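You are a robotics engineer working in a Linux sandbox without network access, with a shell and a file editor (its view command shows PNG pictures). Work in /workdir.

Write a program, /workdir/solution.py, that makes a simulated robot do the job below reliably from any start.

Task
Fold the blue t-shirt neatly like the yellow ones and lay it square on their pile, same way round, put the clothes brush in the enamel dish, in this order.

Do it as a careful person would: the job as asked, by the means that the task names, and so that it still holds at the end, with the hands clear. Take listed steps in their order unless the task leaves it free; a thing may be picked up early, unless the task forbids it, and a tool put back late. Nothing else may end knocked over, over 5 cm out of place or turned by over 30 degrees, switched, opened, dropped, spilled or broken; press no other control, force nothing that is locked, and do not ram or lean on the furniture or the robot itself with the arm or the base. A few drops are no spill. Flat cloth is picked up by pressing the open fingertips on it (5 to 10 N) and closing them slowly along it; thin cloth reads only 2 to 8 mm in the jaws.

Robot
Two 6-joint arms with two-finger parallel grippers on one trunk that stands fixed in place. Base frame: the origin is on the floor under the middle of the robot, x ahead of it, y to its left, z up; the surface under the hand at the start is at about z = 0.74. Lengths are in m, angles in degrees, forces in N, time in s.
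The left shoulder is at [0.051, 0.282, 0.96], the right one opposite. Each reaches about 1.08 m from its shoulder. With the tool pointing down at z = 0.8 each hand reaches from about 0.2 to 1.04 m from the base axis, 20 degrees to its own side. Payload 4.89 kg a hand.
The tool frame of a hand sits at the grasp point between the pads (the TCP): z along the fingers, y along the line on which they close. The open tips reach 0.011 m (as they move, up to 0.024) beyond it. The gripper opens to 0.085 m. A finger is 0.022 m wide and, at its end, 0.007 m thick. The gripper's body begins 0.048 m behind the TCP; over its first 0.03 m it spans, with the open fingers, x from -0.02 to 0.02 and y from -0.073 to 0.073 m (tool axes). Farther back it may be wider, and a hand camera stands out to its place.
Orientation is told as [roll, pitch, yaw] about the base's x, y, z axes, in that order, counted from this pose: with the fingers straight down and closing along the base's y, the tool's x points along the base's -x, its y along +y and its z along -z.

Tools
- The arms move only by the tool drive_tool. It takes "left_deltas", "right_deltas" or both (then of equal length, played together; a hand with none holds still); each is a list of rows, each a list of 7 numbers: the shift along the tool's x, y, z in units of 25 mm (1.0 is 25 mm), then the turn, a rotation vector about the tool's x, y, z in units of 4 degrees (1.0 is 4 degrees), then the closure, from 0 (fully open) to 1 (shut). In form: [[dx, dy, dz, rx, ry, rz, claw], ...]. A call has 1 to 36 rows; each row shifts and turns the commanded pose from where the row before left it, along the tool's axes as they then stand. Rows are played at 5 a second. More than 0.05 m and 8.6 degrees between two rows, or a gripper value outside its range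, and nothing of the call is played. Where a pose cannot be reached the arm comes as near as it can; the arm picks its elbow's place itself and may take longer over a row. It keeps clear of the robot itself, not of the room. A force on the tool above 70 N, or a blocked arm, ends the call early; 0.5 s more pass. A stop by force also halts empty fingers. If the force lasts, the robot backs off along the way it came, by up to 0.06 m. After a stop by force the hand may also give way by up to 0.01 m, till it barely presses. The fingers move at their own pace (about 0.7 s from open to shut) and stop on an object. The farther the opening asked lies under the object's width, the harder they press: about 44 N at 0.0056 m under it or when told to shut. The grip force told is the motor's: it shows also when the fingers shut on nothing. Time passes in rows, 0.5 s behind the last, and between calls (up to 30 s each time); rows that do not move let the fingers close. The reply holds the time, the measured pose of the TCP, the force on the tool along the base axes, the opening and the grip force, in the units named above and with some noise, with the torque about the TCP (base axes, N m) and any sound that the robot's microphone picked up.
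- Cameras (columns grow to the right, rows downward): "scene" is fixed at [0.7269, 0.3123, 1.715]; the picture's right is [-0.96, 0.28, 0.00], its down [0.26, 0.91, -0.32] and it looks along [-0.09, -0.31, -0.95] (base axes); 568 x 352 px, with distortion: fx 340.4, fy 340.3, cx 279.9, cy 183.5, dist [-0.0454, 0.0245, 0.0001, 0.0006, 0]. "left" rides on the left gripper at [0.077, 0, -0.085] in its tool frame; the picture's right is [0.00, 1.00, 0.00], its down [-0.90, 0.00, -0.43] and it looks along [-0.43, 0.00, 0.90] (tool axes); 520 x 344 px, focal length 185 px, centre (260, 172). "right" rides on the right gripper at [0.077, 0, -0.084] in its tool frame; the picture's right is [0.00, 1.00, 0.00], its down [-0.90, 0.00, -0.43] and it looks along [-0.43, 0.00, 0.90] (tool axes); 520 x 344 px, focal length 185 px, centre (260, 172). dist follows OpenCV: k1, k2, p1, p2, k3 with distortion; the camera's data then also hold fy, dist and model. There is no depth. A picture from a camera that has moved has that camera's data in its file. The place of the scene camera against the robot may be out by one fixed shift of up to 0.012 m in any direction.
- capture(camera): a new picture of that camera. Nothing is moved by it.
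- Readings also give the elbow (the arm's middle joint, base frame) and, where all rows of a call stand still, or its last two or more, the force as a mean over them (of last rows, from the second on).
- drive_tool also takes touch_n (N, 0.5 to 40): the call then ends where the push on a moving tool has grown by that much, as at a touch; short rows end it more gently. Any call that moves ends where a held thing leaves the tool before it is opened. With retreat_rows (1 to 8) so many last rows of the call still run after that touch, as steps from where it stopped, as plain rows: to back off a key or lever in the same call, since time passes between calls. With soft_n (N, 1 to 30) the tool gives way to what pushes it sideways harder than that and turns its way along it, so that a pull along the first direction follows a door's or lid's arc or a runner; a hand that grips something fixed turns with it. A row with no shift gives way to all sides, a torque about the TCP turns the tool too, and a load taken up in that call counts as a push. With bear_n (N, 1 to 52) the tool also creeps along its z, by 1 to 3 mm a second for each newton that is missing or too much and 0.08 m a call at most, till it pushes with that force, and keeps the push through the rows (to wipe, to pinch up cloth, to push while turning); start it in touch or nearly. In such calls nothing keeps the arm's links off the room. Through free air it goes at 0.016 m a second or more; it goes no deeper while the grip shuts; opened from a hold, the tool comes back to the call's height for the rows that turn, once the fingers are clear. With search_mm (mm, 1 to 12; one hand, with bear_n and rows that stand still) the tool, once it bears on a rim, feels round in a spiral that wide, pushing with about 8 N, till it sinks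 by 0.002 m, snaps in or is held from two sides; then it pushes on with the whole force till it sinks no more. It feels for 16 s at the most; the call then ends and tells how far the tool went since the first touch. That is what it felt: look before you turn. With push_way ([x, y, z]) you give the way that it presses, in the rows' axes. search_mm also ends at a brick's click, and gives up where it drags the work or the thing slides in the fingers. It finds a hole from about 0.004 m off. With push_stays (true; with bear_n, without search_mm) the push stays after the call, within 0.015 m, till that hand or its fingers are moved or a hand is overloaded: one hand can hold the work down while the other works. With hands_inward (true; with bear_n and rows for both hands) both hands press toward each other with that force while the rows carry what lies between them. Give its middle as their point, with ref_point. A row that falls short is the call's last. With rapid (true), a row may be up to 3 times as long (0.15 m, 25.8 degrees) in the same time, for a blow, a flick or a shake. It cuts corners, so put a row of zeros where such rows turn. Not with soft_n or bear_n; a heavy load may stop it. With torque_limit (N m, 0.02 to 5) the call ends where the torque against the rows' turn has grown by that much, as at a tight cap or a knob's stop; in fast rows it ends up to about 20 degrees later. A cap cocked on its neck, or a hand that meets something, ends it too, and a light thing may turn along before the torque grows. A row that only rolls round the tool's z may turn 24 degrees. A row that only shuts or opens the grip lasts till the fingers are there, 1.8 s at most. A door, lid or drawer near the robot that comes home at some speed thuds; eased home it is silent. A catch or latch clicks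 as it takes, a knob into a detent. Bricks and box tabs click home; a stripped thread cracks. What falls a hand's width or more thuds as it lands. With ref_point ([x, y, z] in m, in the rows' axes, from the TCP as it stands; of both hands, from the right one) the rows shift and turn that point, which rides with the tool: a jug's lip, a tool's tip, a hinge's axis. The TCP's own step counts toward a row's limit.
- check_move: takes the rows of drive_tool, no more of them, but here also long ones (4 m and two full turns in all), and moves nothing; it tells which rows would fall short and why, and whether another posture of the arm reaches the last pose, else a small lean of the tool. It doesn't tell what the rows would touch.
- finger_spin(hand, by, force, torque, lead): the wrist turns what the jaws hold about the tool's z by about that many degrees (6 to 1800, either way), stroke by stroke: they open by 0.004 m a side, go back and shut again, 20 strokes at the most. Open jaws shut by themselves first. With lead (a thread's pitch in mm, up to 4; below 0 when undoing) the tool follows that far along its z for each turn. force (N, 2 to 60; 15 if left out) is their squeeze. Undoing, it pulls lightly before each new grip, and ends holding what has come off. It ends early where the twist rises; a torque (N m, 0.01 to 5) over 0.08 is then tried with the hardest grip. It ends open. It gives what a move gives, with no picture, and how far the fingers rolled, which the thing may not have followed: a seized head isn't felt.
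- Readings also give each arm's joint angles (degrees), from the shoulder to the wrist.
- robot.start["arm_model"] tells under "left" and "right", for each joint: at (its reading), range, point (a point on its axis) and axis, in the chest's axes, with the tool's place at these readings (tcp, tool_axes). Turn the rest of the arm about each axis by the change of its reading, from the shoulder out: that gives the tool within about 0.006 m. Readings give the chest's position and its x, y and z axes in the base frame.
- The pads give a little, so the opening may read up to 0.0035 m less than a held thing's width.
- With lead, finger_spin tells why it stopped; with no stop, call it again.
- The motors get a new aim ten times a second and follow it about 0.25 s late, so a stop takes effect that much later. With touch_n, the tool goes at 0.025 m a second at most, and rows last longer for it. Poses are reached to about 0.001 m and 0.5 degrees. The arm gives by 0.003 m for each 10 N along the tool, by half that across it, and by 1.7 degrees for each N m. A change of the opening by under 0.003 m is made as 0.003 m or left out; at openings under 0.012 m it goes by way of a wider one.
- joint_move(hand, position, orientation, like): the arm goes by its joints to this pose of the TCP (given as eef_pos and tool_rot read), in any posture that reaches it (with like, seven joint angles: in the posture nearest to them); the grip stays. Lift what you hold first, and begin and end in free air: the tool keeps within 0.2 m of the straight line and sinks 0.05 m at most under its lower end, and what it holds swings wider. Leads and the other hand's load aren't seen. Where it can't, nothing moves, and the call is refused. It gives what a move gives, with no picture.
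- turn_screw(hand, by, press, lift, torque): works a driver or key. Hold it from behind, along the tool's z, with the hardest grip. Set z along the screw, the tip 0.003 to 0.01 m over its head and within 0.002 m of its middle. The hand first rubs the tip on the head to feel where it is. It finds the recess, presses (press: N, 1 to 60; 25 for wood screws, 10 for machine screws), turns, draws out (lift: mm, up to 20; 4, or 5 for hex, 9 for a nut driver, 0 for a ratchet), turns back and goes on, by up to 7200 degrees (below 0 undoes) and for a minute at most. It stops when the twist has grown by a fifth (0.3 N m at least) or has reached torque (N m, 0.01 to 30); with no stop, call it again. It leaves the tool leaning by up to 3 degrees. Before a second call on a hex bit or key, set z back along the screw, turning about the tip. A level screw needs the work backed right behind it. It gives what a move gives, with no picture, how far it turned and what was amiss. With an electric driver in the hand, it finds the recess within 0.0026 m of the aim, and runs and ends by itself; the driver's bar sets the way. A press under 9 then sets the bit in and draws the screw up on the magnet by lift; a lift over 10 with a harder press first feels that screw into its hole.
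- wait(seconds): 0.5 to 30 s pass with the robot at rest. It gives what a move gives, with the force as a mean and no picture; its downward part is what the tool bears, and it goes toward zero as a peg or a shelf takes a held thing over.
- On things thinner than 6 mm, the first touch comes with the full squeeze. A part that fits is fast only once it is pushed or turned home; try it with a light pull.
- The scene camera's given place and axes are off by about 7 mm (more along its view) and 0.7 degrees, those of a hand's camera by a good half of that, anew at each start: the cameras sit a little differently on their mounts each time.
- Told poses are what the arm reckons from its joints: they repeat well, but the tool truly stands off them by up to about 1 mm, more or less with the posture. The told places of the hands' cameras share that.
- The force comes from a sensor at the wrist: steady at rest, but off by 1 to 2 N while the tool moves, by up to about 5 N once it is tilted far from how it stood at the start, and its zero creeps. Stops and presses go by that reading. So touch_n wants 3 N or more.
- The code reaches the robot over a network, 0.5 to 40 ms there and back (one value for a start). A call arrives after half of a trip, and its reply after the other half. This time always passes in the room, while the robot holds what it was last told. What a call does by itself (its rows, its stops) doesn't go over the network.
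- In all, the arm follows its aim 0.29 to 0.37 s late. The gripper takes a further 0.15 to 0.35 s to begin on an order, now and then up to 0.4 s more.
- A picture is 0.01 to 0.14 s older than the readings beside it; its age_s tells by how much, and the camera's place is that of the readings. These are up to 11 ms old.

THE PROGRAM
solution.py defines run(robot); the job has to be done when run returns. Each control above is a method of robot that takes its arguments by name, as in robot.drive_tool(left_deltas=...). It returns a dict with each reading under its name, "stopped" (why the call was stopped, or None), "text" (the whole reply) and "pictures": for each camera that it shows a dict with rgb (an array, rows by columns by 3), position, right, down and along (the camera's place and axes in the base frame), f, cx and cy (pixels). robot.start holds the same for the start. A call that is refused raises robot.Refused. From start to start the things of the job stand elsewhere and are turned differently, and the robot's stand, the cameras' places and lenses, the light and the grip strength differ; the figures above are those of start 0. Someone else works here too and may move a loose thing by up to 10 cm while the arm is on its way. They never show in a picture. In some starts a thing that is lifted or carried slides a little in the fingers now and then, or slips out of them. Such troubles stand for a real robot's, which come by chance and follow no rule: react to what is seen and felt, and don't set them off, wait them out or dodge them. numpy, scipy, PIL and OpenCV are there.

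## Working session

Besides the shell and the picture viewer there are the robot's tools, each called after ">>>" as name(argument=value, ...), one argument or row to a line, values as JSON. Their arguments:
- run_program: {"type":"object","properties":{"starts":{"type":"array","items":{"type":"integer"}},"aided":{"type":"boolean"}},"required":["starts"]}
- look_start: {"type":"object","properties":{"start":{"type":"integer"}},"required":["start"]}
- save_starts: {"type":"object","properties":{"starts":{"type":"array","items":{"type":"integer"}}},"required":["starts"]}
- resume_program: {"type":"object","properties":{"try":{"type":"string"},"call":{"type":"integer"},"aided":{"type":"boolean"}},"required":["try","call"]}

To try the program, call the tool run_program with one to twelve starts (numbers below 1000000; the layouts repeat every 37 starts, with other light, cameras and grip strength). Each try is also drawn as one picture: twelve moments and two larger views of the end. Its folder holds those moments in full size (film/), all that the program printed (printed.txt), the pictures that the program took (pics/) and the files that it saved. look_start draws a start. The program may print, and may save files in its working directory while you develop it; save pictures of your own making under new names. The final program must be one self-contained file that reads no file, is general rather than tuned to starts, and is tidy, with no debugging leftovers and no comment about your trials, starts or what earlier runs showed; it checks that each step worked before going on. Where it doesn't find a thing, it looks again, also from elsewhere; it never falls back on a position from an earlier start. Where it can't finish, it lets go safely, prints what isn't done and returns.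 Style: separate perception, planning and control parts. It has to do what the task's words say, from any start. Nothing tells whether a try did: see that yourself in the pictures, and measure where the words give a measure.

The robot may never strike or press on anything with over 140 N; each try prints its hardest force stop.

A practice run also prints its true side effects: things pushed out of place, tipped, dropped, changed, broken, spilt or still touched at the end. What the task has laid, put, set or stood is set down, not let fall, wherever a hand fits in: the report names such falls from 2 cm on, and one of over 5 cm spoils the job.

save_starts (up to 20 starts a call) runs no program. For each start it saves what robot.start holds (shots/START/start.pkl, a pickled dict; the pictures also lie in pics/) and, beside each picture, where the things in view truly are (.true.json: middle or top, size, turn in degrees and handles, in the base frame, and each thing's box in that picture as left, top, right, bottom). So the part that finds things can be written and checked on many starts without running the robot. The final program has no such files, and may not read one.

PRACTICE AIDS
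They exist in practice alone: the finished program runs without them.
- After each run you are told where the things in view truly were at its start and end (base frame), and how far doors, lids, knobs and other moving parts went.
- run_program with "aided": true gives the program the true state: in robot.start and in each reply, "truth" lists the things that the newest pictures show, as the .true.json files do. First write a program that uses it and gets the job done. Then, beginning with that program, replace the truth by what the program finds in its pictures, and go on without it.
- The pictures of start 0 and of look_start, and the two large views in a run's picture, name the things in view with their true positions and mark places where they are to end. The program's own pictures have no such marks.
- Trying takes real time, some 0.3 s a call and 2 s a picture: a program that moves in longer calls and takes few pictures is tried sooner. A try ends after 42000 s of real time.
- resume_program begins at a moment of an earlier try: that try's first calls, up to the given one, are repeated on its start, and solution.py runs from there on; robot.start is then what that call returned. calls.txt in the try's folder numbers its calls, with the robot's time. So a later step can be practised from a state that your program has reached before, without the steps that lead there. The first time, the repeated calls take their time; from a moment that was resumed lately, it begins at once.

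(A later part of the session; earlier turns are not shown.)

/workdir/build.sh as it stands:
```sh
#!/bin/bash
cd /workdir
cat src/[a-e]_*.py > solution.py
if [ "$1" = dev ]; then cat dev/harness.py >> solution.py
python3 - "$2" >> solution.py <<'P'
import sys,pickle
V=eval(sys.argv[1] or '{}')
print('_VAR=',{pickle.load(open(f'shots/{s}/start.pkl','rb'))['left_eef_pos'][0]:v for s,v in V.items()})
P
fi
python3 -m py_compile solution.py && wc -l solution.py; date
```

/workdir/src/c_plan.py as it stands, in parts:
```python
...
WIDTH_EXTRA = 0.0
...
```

```bash
cd /workdir && ./build.sh dev "{0:dict(GRIP_INSET=.045),31:dict(GRIP_INSET=.06,SIDE_SHOT=True),11:dict(GRIP_INSET=.045,WIDTH_EXTRA=-.012),2:dict(GRIP_INSET=.045,SIDE_SHOT=True),25:dict(GRIP_INSET=.06,WIDTH_EXTRA=-.012),19:dict(GRIP_INSET=.025,WIDTH_EXTRA=-.02),1:dict(GRIP_INSET=.035,SPREAD=.008),7:dict(GRIP_INSET=.05,SPREAD=.008),8:dict(GRIP_INSET=.025,SIDE_SHOT=True),9:dict(GRIP_INSET=.035,WIDTH_EXTRA=-.012,SIDE_SHOT=True)}" && tail -1 solution.py | cut -c1-900
```

```text
1083 solution.py
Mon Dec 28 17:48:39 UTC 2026
_VAR= {0.6125: {'GRIP_INSET': 0.045}, 0.6869: {'GRIP_INSET': 0.06, 'SIDE_SHOT': True}, 0.634: {'GRIP_INSET': 0.045, 'WIDTH_EXTRA': -0.012}, 0.5189: {'GRIP_INSET': 0.045, 'SIDE_SHOT': True}, 0.5437: {'GRIP_INSET': 0.06, 'WIDTH_EXTRA': -0.012}, 0.5653: {'GRIP_INSET': 0.025, 'WIDTH_EXTRA': -0.02}, 0.5243: {'GRIP_INSET': 0.035, 'SPREAD': 0.008}, 0.6807: {'GRIP_INSET': 0.05, 'SPREAD': 0.008}, 0.6021: {'GRIP_INSET': 0.025, 'SIDE_SHOT': True}, 0.5374: {'GRIP_INSET': 0.035, 'WIDTH_EXTRA': -0.012, 'SIDE_SHOT': True}}
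```

>>> run_program(
  starts=[0,31,11,2,25,19,1,7,8,9],
  aided=true,
)

```text
start 0: the program ran to its end; ended at 128 s after 84 calls; force stops 0; side effects: none; picture: runs/008_start0/film.png
truly, at the start (base frame, m): blue t-shirt middle [0.776, 0.09, 0.742], its own corners (two of the hem, then the upper outer ends) [[0.545, 0.257, 0.742], [0.545, -0.076, 0.742], [0.891, -0.162, 0.743], [0.891, 0.342, 0.743]], the middle of its top edge [0.979, 0.09, 0.742], 100% lying open; clothes brush middle [0.68, 0.33, 0.755], turned -124.0 degrees; enamel dish top [0.9, -0.29, 0.744], turned -90.0 degrees; folded yellow t-shirt middle [0.655, -0.301, 0.771], turned -88.0 degrees; folded yellow t-shirt middle [0.666, -0.308, 0.75], turned -91.0 degrees
truly, at the end (base frame, m): blue t-shirt middle [0.645, -0.305, 0.793], its own corners (two of the hem, then the upper outer ends) [[0.715, -0.195, 0.762], [0.72, -0.389, 0.788], [0.725, -0.365, 0.785], [0.716, -0.278, 0.783]], the middle of its top edge [0.757, -0.301, 0.783], 34% lying open; clothes brush middle [0.898, -0.288, 0.759], turned -90.0 degrees; enamel dish top [0.9, -0.29, 0.744], turned -90.0 degrees; enamel dish middle [0.9, -0.29, 0.75], turned -90.0 degrees; folded yellow t-shirt middle [0.655, -0.301, 0.771], turned -88.0 degrees; folded yellow t-shirt middle [0.666, -0.308, 0.75], turned -91.0 degrees
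truly, parts that move: green mailer right inner wall turns from 90 (shut) to 0 (open) degrees: 0 at the start, 0 to 0 on the way, 0 at the end
{'GRIP_INSET': 0.045}
packet overhang [-1. 27. -7. 23.] widths [186, 208, 224, 232, 222]

start 31: the program ran to its end; ended at 159 s after 99 calls; force stops 0; side effects: none; picture: runs/008_start31/film.png
truly, at the start (base frame, m): blue t-shirt middle [0.776, 0.14, 0.742], its own corners (two of the hem, then the upper outer ends) [[0.545, 0.307, 0.742], [0.545, -0.026, 0.742], [0.891, -0.112, 0.743], [0.891, 0.392, 0.743]], the middle of its top edge [0.979, 0.14, 0.742], 100% lying open; clothes brush middle [0.751, 0.411, 0.755], turned 62.0 degrees; enamel dish top [0.9, -0.24, 0.744], turned -90.0 degrees; folded yellow t-shirt middle [0.665, -0.259, 0.771], turned -97.0 degrees; folded yellow t-shirt middle [0.674, -0.274, 0.75], turned -100.0 degrees; peanut sweet middle [0.64, 0.675, 0.749], turned -87.0 degrees
truly, at the end (base frame, m): blue t-shirt middle [0.651, -0.254, 0.795], its own corners (two of the hem, then the upper outer ends) [[0.752, -0.21, 0.792], [0.748, -0.327, 0.788], [0.681, -0.261, 0.799], [0.708, -0.266, 0.804]], the middle of its top edge [0.755, -0.283, 0.784], 30% lying open; clothes brush middle [0.902, -0.237, 0.759], turned 90.0 degrees; enamel dish top [0.9, -0.24, 0.744], turned -90.0 degrees; enamel dish middle [0.9, -0.24, 0.75], turned -90.0 degrees; peanut sweet middle [0.64, 0.675, 0.749], turned -87.0 degrees; folded yellow t-shirt middle [0.665, -0.259, 0.771], turned -97.0 degrees; folded yellow t-shirt middle [0.674, -0.274, 0.75], turned -100.0 degrees; coconut bar middle [0.76, 0.675, 0.749], turned -87.0 degrees; green mailer right inner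 wall middle [0.661, 0.803, 0.741], turned to 0.0 degrees (shut 90.0, open 0.0); green mailer right wall top middle [0.661, 0.835, 0.741], turned to 0.0 degrees (shut 90.0, open 0.0); green mailer right front ear middle [0.579, 0.876, 0.741], turned to -0.0 degrees (shut 90.0, open 0.0); green mailer right outer wall middle [0.661, 0.867, 0.741], turned to -0.0 degrees (shut 90.0, open 0.0)
truly, parts that move: green mailer right inner wall turns from 90 (shut) to 0 (open) degrees: 0 at the start, 0 to 0 on the way, 0 at the end; green mailer right wall top turns from 90 (shut) to 0 (open) degrees: 0 at the start, 0 to 0 on the way, 0 at the end; green mailer right front ear turns from 90 (shut) to 0 (open) degrees: -0 at the start, -0 to -0 on the way, -0 at the end; green mailer right outer wall turns from 90 (shut) to 0 (open) degrees: -0 at the start, -0 to -0 on the way, -0 at the end
{'GRIP_INSET': 0.06, 'SIDE_SHOT': True}
packet overhang [  2.  10. -11.  15.] widths [194, 197, 203, 209, 206]

start 11: the program ran to its end; ended at 130 s after 84 calls; force stops 0; side effects: none; picture: runs/008_start11/film.png
truly, at the start (base frame, m): blue t-shirt middle [0.776, 0.14, 0.742], its own corners (two of the hem, then the upper outer ends) [[0.545, 0.307, 0.742], [0.545, -0.026, 0.742], [0.891, -0.112, 0.743], [0.891, 0.392, 0.743]], the middle of its top edge [0.979, 0.14, 0.742], 100% lying open; clothes brush middle [0.657, 0.487, 0.755], turned 100.0 degrees; enamel dish top [0.9, -0.24, 0.744], turned -90.0 degrees; folded yellow t-shirt middle [0.666, -0.218, 0.771], turned -82.0 degrees; folded yellow t-shirt middle [0.68, -0.22, 0.75], turned -85.0 degrees; peanut sweet middle [0.64, 0.675, 0.749], turned -87.0 degrees; coconut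 bar middle [0.76, 0.675, 0.749], turned -87.0 degrees; green mailer right inner wall middle [0.661, 0.803, 0.741], turned to 0.0 degrees (shut 90.0, open 0.0); green mailer right wall top middle [0.661, 0.835, 0.741], turned to 0.0 degrees (shut 90.0, open 0.0)
truly, at the end (base frame, m): blue t-shirt middle [0.653, -0.215, 0.799], its own corners (two of the hem, then the upper outer ends) [[0.732, -0.16, 0.791], [0.717, -0.222, 0.79], [0.69, -0.198, 0.799], [0.706, -0.24, 0.808]], the middle of its top edge [0.76, -0.202, 0.783], 26% lying open; clothes brush middle [0.897, -0.239, 0.759], turned 90.0 degrees; enamel dish top [0.9, -0.24, 0.744], turned -90.0 degrees; enamel dish middle [0.9, -0.24, 0.75], turned -90.0 degrees; peanut sweet middle [0.64, 0.675, 0.749], turned -87.0 degrees; folded yellow t-shirt middle [0.666, -0.218, 0.771], turned -82.0 degrees; folded yellow t-shirt middle [0.68, -0.22, 0.75], turned -85.0 degrees; coconut bar middle [0.76, 0.675, 0.749], turned -87.0 degrees; green mailer right inner wall middle [0.661, 0.803, 0.741], turned to 0.0 degrees (shut 90.0, open 0.0); green mailer right wall top middle [0.661, 0.835, 0.741], turned to 0.0 degrees (shut 90.0, open 0.0); green mailer right front ear middle [0.579, 0.876, 0.741], turned to -0.0 degrees (shut 90.0, open 0.0); green mailer right outer wall middle [0.661, 0.867, 0.741], turned to -0.0 degrees (shut 90.0, open 0.0)
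truly, parts that move: green mailer right inner wall turns from 90 (shut) to 0 (open) degrees: 0 at the start, 0 to 0 on the way, 0 at the end; green mailer right wall top turns from 90 (shut) to 0 (open) degrees: 0 at the start, 0 to 0 on the way, 0 at the end; green mailer right outer wall turns from 90 (shut) to 0 (open) degrees: -0 at the start, -0 to -0 on the way, -0 at the end; green mailer right front ear turns from 90 (shut) to 0 (open) degrees: -0 at the start, -0 to -0 on the way, -0 at the end; green mailer right back ear turns from 90 (shut) to 0 (open) degrees: 0 at the start, 0 to 0 on the way, 0 at the end; green mailer right lid wing turns from 90 (shut) to 0 (open) degrees: 0 at the start, 0 to 0 on the way, 0 at the end
{'GRIP_INSET': 0.045, 'WIDTH_EXTRA': -0.012}
packet overhang [ -0.  -4. -19.   7.] widths [161, 168, 178, 186, 177]

start 2: the program ran to its end; ended at 142 s after 91 calls; force stops 0; side effects: none; picture: runs/008_start2/film.png
truly, at the start (base frame, m): blue t-shirt middle [0.776, 0.24, 0.742], its own corners (two of the hem, then the upper outer ends) [[0.545, 0.407, 0.742], [0.545, 0.074, 0.742], [0.891, -0.012, 0.743], [0.891, 0.492, 0.743]], the middle of its top edge [0.979, 0.24, 0.742], 100% lying open; clothes brush middle [0.667, 0.588, 0.755], turned -170.0 degrees; enamel dish top [0.9, -0.14, 0.744], turned -90.0 degrees; folded yellow t-shirt middle [0.659, -0.123, 0.771], turned -95.0 degrees; folded yellow t-shirt middle [0.668, -0.136, 0.75], turned -98.0 degrees
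truly, at the end (base frame, m): blue t-shirt middle [0.643, -0.121, 0.798], its own corners (two of the hem, then the upper outer ends) [[0.735, -0.079, 0.786], [0.71, -0.165, 0.785], [0.684, -0.112, 0.798], [0.688, -0.142, 0.801]], the middle of its top edge [0.757, -0.133, 0.783], 29% lying open; clothes brush middle [0.898, -0.14, 0.759], turned 90.0 degrees; enamel dish top [0.9, -0.14, 0.744], turned -90.0 degrees; enamel dish middle [0.9, -0.14, 0.75], turned -90.0 degrees; folded yellow t-shirt middle [0.659, -0.123, 0.771], turned -95.0 degrees; folded yellow t-shirt middle [0.668, -0.136, 0.75], turned -97.0 degrees; peanut sweet middle [0.64, 0.775, 0.749], turned -87.0 degrees; coconut bar middle [0.76, 0.775, 0.749], turned -87.0 degrees
truly, parts that move: green mailer right inner wall turns from 90 (shut) to 0 (open) degrees: 0 at the start, 0 to 0 on the way, 0 at the end; green mailer right wall top turns from 90 (shut) to 0 (open) degrees: 0 at the start, 0 to 0 on the way, 0 at the end; green mailer right outer wall turns from 90 (shut) to 0 (open) degrees: -0 at the start, -0 to -0 on the way, -0 at the end; green mailer right back ear turns from 90 (shut) to 0 (open) degrees: 0 at the start, 0 to 0 on the way, 0 at the end; green mailer right front ear turns from 90 (shut) to 0 (open) degrees: -0 at the start, -0 to -0 on the way, -0 at the end; green mailer right lid wing turns from 90 (shut) to 0 (open) degrees: 0 at the start, 0 to 0 on the way, 0 at the end; green mailer back wall turns from 90 (shut) to 0 (open) degrees: -0 at the start, -0 to -0 on the way, -0 at the end
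{'GRIP_INSET': 0.045, 'SIDE_SHOT': True}
packet overhang [  4.  12. -10.  14.] widths [182, 190, 199, 211, 206]

start 25: the program ran to its end; ended at 122 s after 82 calls; force stops 0; side effects: none; picture: runs/008_start25/film.png
truly, at the start (base frame, m): blue t-shirt middle [0.776, 0.24, 0.742], its own corners (two of the hem, then the upper outer ends) [[0.545, 0.407, 0.742], [0.545, 0.074, 0.742], [0.891, -0.012, 0.743], [0.891, 0.492, 0.743]], the middle of its top edge [0.979, 0.24, 0.742], 100% lying open; clothes brush middle [0.721, 0.464, 0.755], turned -85.0 degrees; enamel dish top [0.9, -0.14, 0.744], turned -90.0 degrees; folded yellow t-shirt middle [0.662, -0.111, 0.771], turned -88.0 degrees; folded yellow t-shirt middle [0.673, -0.118, 0.75], turned -90.0 degrees; enamel dish middle [0.9, -0.14, 0.75], turned -90.0 degrees
truly, at the end (base frame, m): blue t-shirt middle [0.649, -0.109, 0.797], its own corners (two of the hem, then the upper outer ends) [[0.708, -0.076, 0.802], [0.731, -0.137, 0.787], [0.682, -0.089, 0.802], [0.721, -0.12, 0.797]], the middle of its top edge [0.76, -0.117, 0.783], 29% lying open; clothes brush middle [0.901, -0.139, 0.759], turned -90.0 degrees; enamel dish top [0.9, -0.14, 0.744], turned -90.0 degrees; enamel dish middle [0.9, -0.14, 0.75], turned -90.0 degrees; folded yellow t-shirt middle [0.662, -0.111, 0.771], turned -88.0 degrees; folded yellow t-shirt middle [0.673, -0.118, 0.75], turned -90.0 degrees; peanut sweet middle [0.64, 0.775, 0.749], turned -87.0 degrees; coconut bar middle [0.76, 0.775, 0.749], turned -87.0 degrees
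truly, parts that move: green mailer right inner wall turns from 90 (shut) to 0 (open) degrees: 0 at the start, 0 to 0 on the way, 0 at the end
{'GRIP_INSET': 0.06, 'WIDTH_EXTRA': -0.012}
packet overhang [  0.   8. -12.  13.] widths [174, 180, 188, 198, 202]

start 19: the program ran to its end; ended at 122 s after 84 calls; force stops 0; side effects: none; picture: runs/008_start19/film.png
truly, at the start (base frame, m): blue t-shirt middle [0.826, 0.14, 0.742], its own corners (two of the hem, then the upper outer ends) [[0.595, 0.307, 0.742], [0.595, -0.026, 0.742], [0.941, -0.112, 0.743], [0.941, 0.392, 0.743]], the middle of its top edge [1.029, 0.14, 0.742], 100% lying open; clothes brush middle [0.774, 0.384, 0.755], turned -77.0 degrees; enamel dish top [0.95, -0.24, 0.744], turned -90.0 degrees; folded yellow t-shirt middle [0.71, -0.225, 0.771], turned -85.0 degrees; folded yellow t-shirt middle [0.724, -0.23, 0.75], turned -88.0 degrees; peanut sweet middle [0.69, 0.675, 0.749], turned -87.0 degrees
truly, at the end (base frame, m): blue t-shirt middle [0.699, -0.22, 0.797], its own corners (two of the hem, then the upper outer ends) [[0.752, -0.181, 0.797], [0.777, -0.227, 0.786], [0.749, -0.187, 0.796], [0.779, -0.205, 0.782]], the middle of its top edge [0.812, -0.224, 0.783], 29% lying open; clothes brush middle [0.947, -0.244, 0.759], turned -90.0 degrees; enamel dish top [0.95, -0.24, 0.744], turned -90.0 degrees; enamel dish middle [0.95, -0.24, 0.75], turned -90.0 degrees; folded yellow t-shirt middle [0.724, -0.23, 0.75], turned -88.0 degrees; peanut sweet middle [0.69, 0.675, 0.749], turned -87.0 degrees; coconut bar middle [0.81, 0.675, 0.749], turned -87.0 degrees; green mailer right inner wall middle [0.711, 0.803, 0.741], turned to 0.0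 degrees (shut 90.0, open 0.0); green mailer right wall top middle [0.711, 0.835, 0.741], turned to 0.0 degrees (shut 90.0, open 0.0); green mailer right front ear middle [0.629, 0.876, 0.741], turned to -0.0 degrees (shut 90.0, open 0.0); green mailer right outer wall middle [0.711, 0.867, 0.741], turned to -0.0 degrees (shut 90.0, open 0.0)
truly, parts that move: green mailer right inner wall turns from 90 (shut) to 0 (open) degrees: 0 at the start, 0 to 0 on the way, 0 at the end; green mailer right wall top turns from 90 (shut) to 0 (open) degrees: 0 at the start, 0 to 0 on the way, 0 at the end; green mailer right front ear turns from 90 (shut) to 0 (open) degrees: -0 at the start, -0 to -0 on the way, -0 at the end; green mailer right outer wall turns from 90 (shut) to 0 (open) degrees: -0 at the start, -0 to -0 on the way, -0 at the end
{'GRIP_INSET': 0.025, 'WIDTH_EXTRA': -0.02}
packet overhang [ 2.  6. -9. 18.] widths [168, 176, 191, 205, 189]

start 1: the program ran to its end; ended at 138 s after 96 calls; force stops 0; side effects: none; picture: runs/008_start1/film.png
truly, at the start (base frame, m): blue t-shirt middle [0.776, 0.14, 0.742], its own corners (two of the hem, then the upper outer ends) [[0.545, 0.307, 0.742], [0.545, -0.026, 0.742], [0.891, -0.112, 0.743], [0.891, 0.392, 0.743]], the middle of its top edge [0.979, 0.14, 0.742], 100% lying open; clothes brush middle [0.617, 0.409, 0.755], turned -72.0 degrees; enamel dish top [0.9, -0.24, 0.744], turned -90.0 degrees; folded yellow t-shirt middle [0.662, -0.265, 0.771], turned -84.0 degrees; folded yellow t-shirt middle [0.675, -0.268, 0.75], turned -87.0 degrees; enamel dish middle [0.9, -0.24, 0.75], turned -90.0 degrees
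truly, at the end (base frame, m): blue t-shirt middle [0.648, -0.263, 0.795], its own corners (two of the hem, then the upper outer ends) [[0.732, -0.178, 0.792], [0.723, -0.298, 0.796], [0.696, -0.247, 0.787], [0.712, -0.248, 0.797]], the middle of its top edge [0.758, -0.248, 0.783], 31% lying open; clothes brush middle [0.902, -0.242, 0.759], turned -90.0 degrees; enamel dish top [0.9, -0.24, 0.744], turned -90.0 degrees; enamel dish middle [0.9, -0.24, 0.75], turned -90.0 degrees; peanut sweet middle [0.64, 0.675, 0.749], turned -87.0 degrees; folded yellow t-shirt middle [0.662, -0.265, 0.771], turned -84.0 degrees; folded yellow t-shirt middle [0.675, -0.268, 0.75], turned -87.0 degrees; coconut bar middle [0.76, 0.675, 0.749], turned -87.0 degrees; green mailer right inner wall middle [0.661, 0.803, 0.741], turned to 0.0 degrees (shut 90.0, open 0.0); green mailer right wall top middle [0.661, 0.835, 0.741], turned to 0.0 degrees (shut 90.0, open 0.0); green mailer right front ear middle [0.579, 0.876, 0.741], turned to -0.0 degrees (shut 90.0, open 0.0); green mailer right outer wall middle [0.661, 0.867, 0.741], turned to -0.0 degrees (shut 90.0, open 0.0)
truly, parts that move: green mailer right inner wall turns from 90 (shut) to 0 (open) degrees: 0 at the start, 0 to 0 on the way, 0 at the end; green mailer right wall top turns from 90 (shut) to 0 (open) degrees: 0 at the start, 0 to 0 on the way, 0 at the end; green mailer right front ear turns from 90 (shut) to 0 (open) degrees: -0 at the start, -0 to -0 on the way, -0 at the end; green mailer right outer wall turns from 90 (shut) to 0 (open) degrees: -0 at the start, -0 to -0 on the way, -0 at the end
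{'GRIP_INSET': 0.035, 'SPREAD': 0.008}
packet overhang [ 2. 12. -9. 26.] widths [191, 199, 209, 223, 220]

start 7: the program ran to its end; ended at 131 s after 84 calls; force stops 0; side effects: none; picture: runs/008_start7/film.png
truly, at the start (base frame, m): blue t-shirt middle [0.776, 0.14, 0.742], its own corners (two of the hem, then the upper outer ends) [[0.545, 0.307, 0.742], [0.545, -0.026, 0.742], [0.891, -0.112, 0.743], [0.891, 0.392, 0.743]], the middle of its top edge [0.979, 0.14, 0.742], 100% lying open; clothes brush middle [0.76, 0.434, 0.755], turned 30.0 degrees; enamel dish top [0.9, -0.24, 0.744], turned -90.0 degrees; folded yellow t-shirt middle [0.671, -0.23, 0.771], turned -86.0 degrees; folded yellow t-shirt middle [0.684, -0.234, 0.75], turned -88.0 degrees; enamel dish middle [0.9, -0.24, 0.75], turned -90.0 degrees
truly, at the end (base frame, m): blue t-shirt middle [0.66, -0.233, 0.795], its own corners (two of the hem, then the upper outer ends) [[0.747, -0.172, 0.787], [0.748, -0.286, 0.792], [0.716, -0.217, 0.79], [0.714, -0.209, 0.801]], the middle of its top edge [0.767, -0.219, 0.784], 30% lying open; clothes brush middle [0.902, -0.24, 0.759], turned 90.0 degrees; enamel dish top [0.9, -0.24, 0.744], turned -90.0 degrees; enamel dish middle [0.9, -0.24, 0.75], turned -90.0 degrees; peanut sweet middle [0.64, 0.675, 0.749], turned -87.0 degrees; folded yellow t-shirt middle [0.671, -0.23, 0.771], turned -86.0 degrees; folded yellow t-shirt middle [0.684, -0.234, 0.75], turned -88.0 degrees; coconut bar middle [0.76, 0.675, 0.749], turned -87.0 degrees; green mailer right inner wall middle [0.661, 0.803, 0.741], turned to 0.0 degrees (shut 90.0, open 0.0); green mailer right wall top middle [0.661, 0.835, 0.741],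 turned to 0.0 degrees (shut 90.0, open 0.0); green mailer right front ear middle [0.579, 0.876, 0.741], turned to -0.0 degrees (shut 90.0, open 0.0); green mailer right outer wall middle [0.661, 0.867, 0.741], turned to -0.0 degrees (shut 90.0, open 0.0)
truly, parts that move: green mailer right inner wall turns from 90 (shut) to 0 (open) degrees: 0 at the start, 0 to 0 on the way, 0 at the end; green mailer right outer wall turns from 90 (shut) to 0 (open) degrees: -0 at the start, -0 to -0 on the way, -0 at the end; green mailer right wall top turns from 90 (shut) to 0 (open) degrees: 0 at the start, 0 to 0 on the way, 0 at the end; green mailer right front ear turns from 90 (shut) to 0 (open) degrees: -0 at the start, -0 to -0 on the way, -0 at the end; green mailer right back ear turns from 90 (shut) to 0 (open) degrees: 0 at the start, 0 to 0 on the way, 0 at the end
{'GRIP_INSET': 0.05, 'SPREAD': 0.008}
packet overhang [ 2. 23. -9. 20.] widths [194, 197, 206, 219, 229]

start 8: the program ran to its end; ended at 141 s after 85 calls; force stops 0; side effects: none; picture: runs/008_start8/film.png
truly, at the start (base frame, m): blue t-shirt middle [0.776, 0.14, 0.742], its own corners (two of the hem, then the upper outer ends) [[0.545, 0.307, 0.742], [0.545, -0.026, 0.742], [0.891, -0.112, 0.743], [0.891, 0.392, 0.743]], the middle of its top edge [0.979, 0.14, 0.742], 100% lying open; clothes brush middle [0.675, 0.376, 0.755], turned -144.0 degrees; enamel dish top [0.9, -0.24, 0.744], turned -90.0 degrees; folded yellow t-shirt middle [0.661, -0.239, 0.771], turned -89.0 degrees; folded yellow t-shirt middle [0.671, -0.247, 0.75], turned -92.0 degrees; enamel dish middle [0.9, -0.24, 0.75], turned -90.0 degrees; peanut sweet middle [0.64, 0.675,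 0.749], turned -87.0 degrees
truly, at the end (base frame, m): blue t-shirt middle [0.647, -0.23, 0.796], its own corners (two of the hem, then the upper outer ends) [[0.738, -0.181, 0.786], [0.726, -0.28, 0.795], [0.69, -0.22, 0.795], [0.72, -0.224, 0.794]], the middle of its top edge [0.757, -0.23, 0.783], 30% lying open; clothes brush middle [0.9, -0.237, 0.759], turned -90.0 degrees; enamel dish top [0.9, -0.24, 0.744], turned -90.0 degrees; enamel dish middle [0.9, -0.24, 0.75], turned -90.0 degrees; peanut sweet middle [0.64, 0.675, 0.749], turned -87.0 degrees; folded yellow t-shirt middle [0.661, -0.239, 0.771], turned -89.0 degrees; folded yellow t-shirt middle [0.671, -0.247, 0.75], turned -92.0 degrees
truly, parts that move: green mailer right inner wall turns from 90 (shut) to 0 (open) degrees: 0 at the start, 0 to 0 on the way, 0 at the end
{'GRIP_INSET': 0.025, 'SIDE_SHOT': True}
packet overhang [  3.   8. -10.  34.] widths [188, 194, 208, 224, 222]

start 9: the program ran to its end; ended at 138 s after 89 calls; force stops 0; side effects: none; picture: runs/008_start9/film.png
truly, at the start (base frame, m): blue t-shirt middle [0.776, 0.14, 0.742], its own corners (two of the hem, then the upper outer ends) [[0.545, 0.307, 0.742], [0.545, -0.026, 0.742], [0.891, -0.112, 0.743], [0.891, 0.392, 0.743]], the middle of its top edge [0.979, 0.14, 0.742], 100% lying open; clothes brush middle [0.775, 0.444, 0.755], turned -87.0 degrees; enamel dish top [0.9, -0.24, 0.744], turned -90.0 degrees; folded yellow t-shirt middle [0.664, -0.226, 0.771], turned -84.0 degrees; folded yellow t-shirt middle [0.678, -0.229, 0.75], turned -87.0 degrees
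truly, at the end (base frame, m): blue t-shirt middle [0.65, -0.227, 0.797], its own corners (two of the hem, then the upper outer ends) [[0.718, -0.163, 0.792], [0.752, -0.265, 0.787], [0.682, -0.204, 0.787], [0.724, -0.236, 0.794]], the middle of its top edge [0.76, -0.229, 0.783], 28% lying open; clothes brush middle [0.895, -0.245, 0.759], turned -90.0 degrees; enamel dish top [0.9, -0.24, 0.744], turned -90.0 degrees; enamel dish middle [0.9, -0.24, 0.75], turned -90.0 degrees; peanut sweet middle [0.64, 0.675, 0.749], turned -87.0 degrees; folded yellow t-shirt middle [0.664, -0.226, 0.771], turned -84.0 degrees; folded yellow t-shirt middle [0.678, -0.229, 0.75], turned -87.0 degrees; coconut bar middle [0.76, 0.675, 0.749], turned -87.0 degrees; green mailer right inner wall middle [0.661, 0.803, 0.741], turned to 0.0 degrees (shut 90.0, open 0.0)
truly, parts that move: green mailer right inner wall turns from 90 (shut) to 0 (open) degrees: 0 at the start, 0 to 0 on the way, 0 at the end
{'GRIP_INSET': 0.035, 'WIDTH_EXTRA': -0.012, 'SIDE_SHOT': True}
packet overhang [  1.  12. -10.  10.] widths [171, 181, 191, 205, 203]
```

```bash
cd /workdir
cat dev/pk.py; ls runs/008_start8 runs/008_start8/pics; python3 dev/pk.py 008
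```

```text
import sys,cv2,numpy as np,glob,re,json
sys.path.insert(0,'dev'); from geo import *
# pk.py RUN : ortho of the packet picture (first right picture after '== packet'), with the pile's outline
def pic(f):
    p=json.load(open(f[:-4]+'.json')); p['rgb']=cv2.imread(f); return p
if __name__=='__main__':
  run=sys.argv[1]; ims=[]
  for d in sorted(glob.glob(f'/workdir/runs/{run}_*'),key=lambda d:int(re.findall(r'\d+',d)[-1])):
    L=open(d+'/log.txt').read()
    m=re.findall(r'== look .*G\(o=\[\s*(\S+)\s+(\S+)\s*\] hd=(\S+) w=(\S+) l=(\S+)',L)
    if '== packet' not in L: continue
    ox,oy,hd,w,l=map(float,m[-1])
    best=None
    for f in sorted(glob.glob(d+'/pics/*_right.png')):
        p=pic(f); o=ortho(p,0.80,ox-.05,ox+.27,oy-.16,oy+.16,0.0008)
        blue=((o[...,0].astype(int)-o[...,2])>30).mean()
        if abs(p['position'][2]-1.12)<.03 and blue>.25 and best is None: best=o
    if best is None: continue
    o=best.copy(); c,s=np.cos(np.radians(hd)),np.sin(np.radians(hd))
    for g,col in((0.006,(0,255,255)),(0.021,(0,0,255))):
        P=np.array([(-g,-w/2-g),(l+g,-w/2-g),(l+g,w/2+g),(-g,w/2+g)])@np.array([[c,s],[-s,c]])+[ox,oy]
        px=np.column_stack([(oy+.16-P[:,1])/.0008,(ox+.27-P[:,0])/.0008]).round().astype(np.int32)
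        cv2.polylines(o,[px],True,col,1)
    cv2.putText(o,d.split('start')[-1],(4,20),0,0.7,(0,255,255),2); ims.append(o[:400,:400])
  cols=4
  while len(ims)%cols: ims.append(np.zeros_like(ims[0]))
  cv2.imwrite('/workdir/view/m.png',np.vstack([np.hstack(ims[k:k+cols]) for k in range(0,len(ims),cols)]))
runs/008_start8:
calls.txt
film
film.png
log.txt
pics
printed.txt
solution.py

runs/008_start8/pics:
000_left.json
000_left.png
000_right.json
000_right.png
000_scene.json
000_scene.png
001_scene.json
001_scene.png
003_right.json
003_right.png
004_left.json
004_left.png
012_left.json
012_left.png
013_right.json
013_right.png
025_right.json
025_right.png
026_left.json
026_left.png
029_left.json
029_left.png
030_right.json
030_right.png
042_right.json
042_right.png
043_left.json
043_left.png
046_left.json
046_left.png
047_right.json
047_right.png
054_left.json
054_left.png
055_right.json
055_right.png
062_right.json
062_right.png
064_left.json
064_left.png
067_scene.json
067_scene.png
069_right.json
069_right.png
073_left.json
073_left.png
075_left.json
075_left.png
088_right.json
088_right.png
090_right.json
090_right.png
097_right.json
097_right.png
103_right.json
103_right.png
105_right.json
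105_right.png
```

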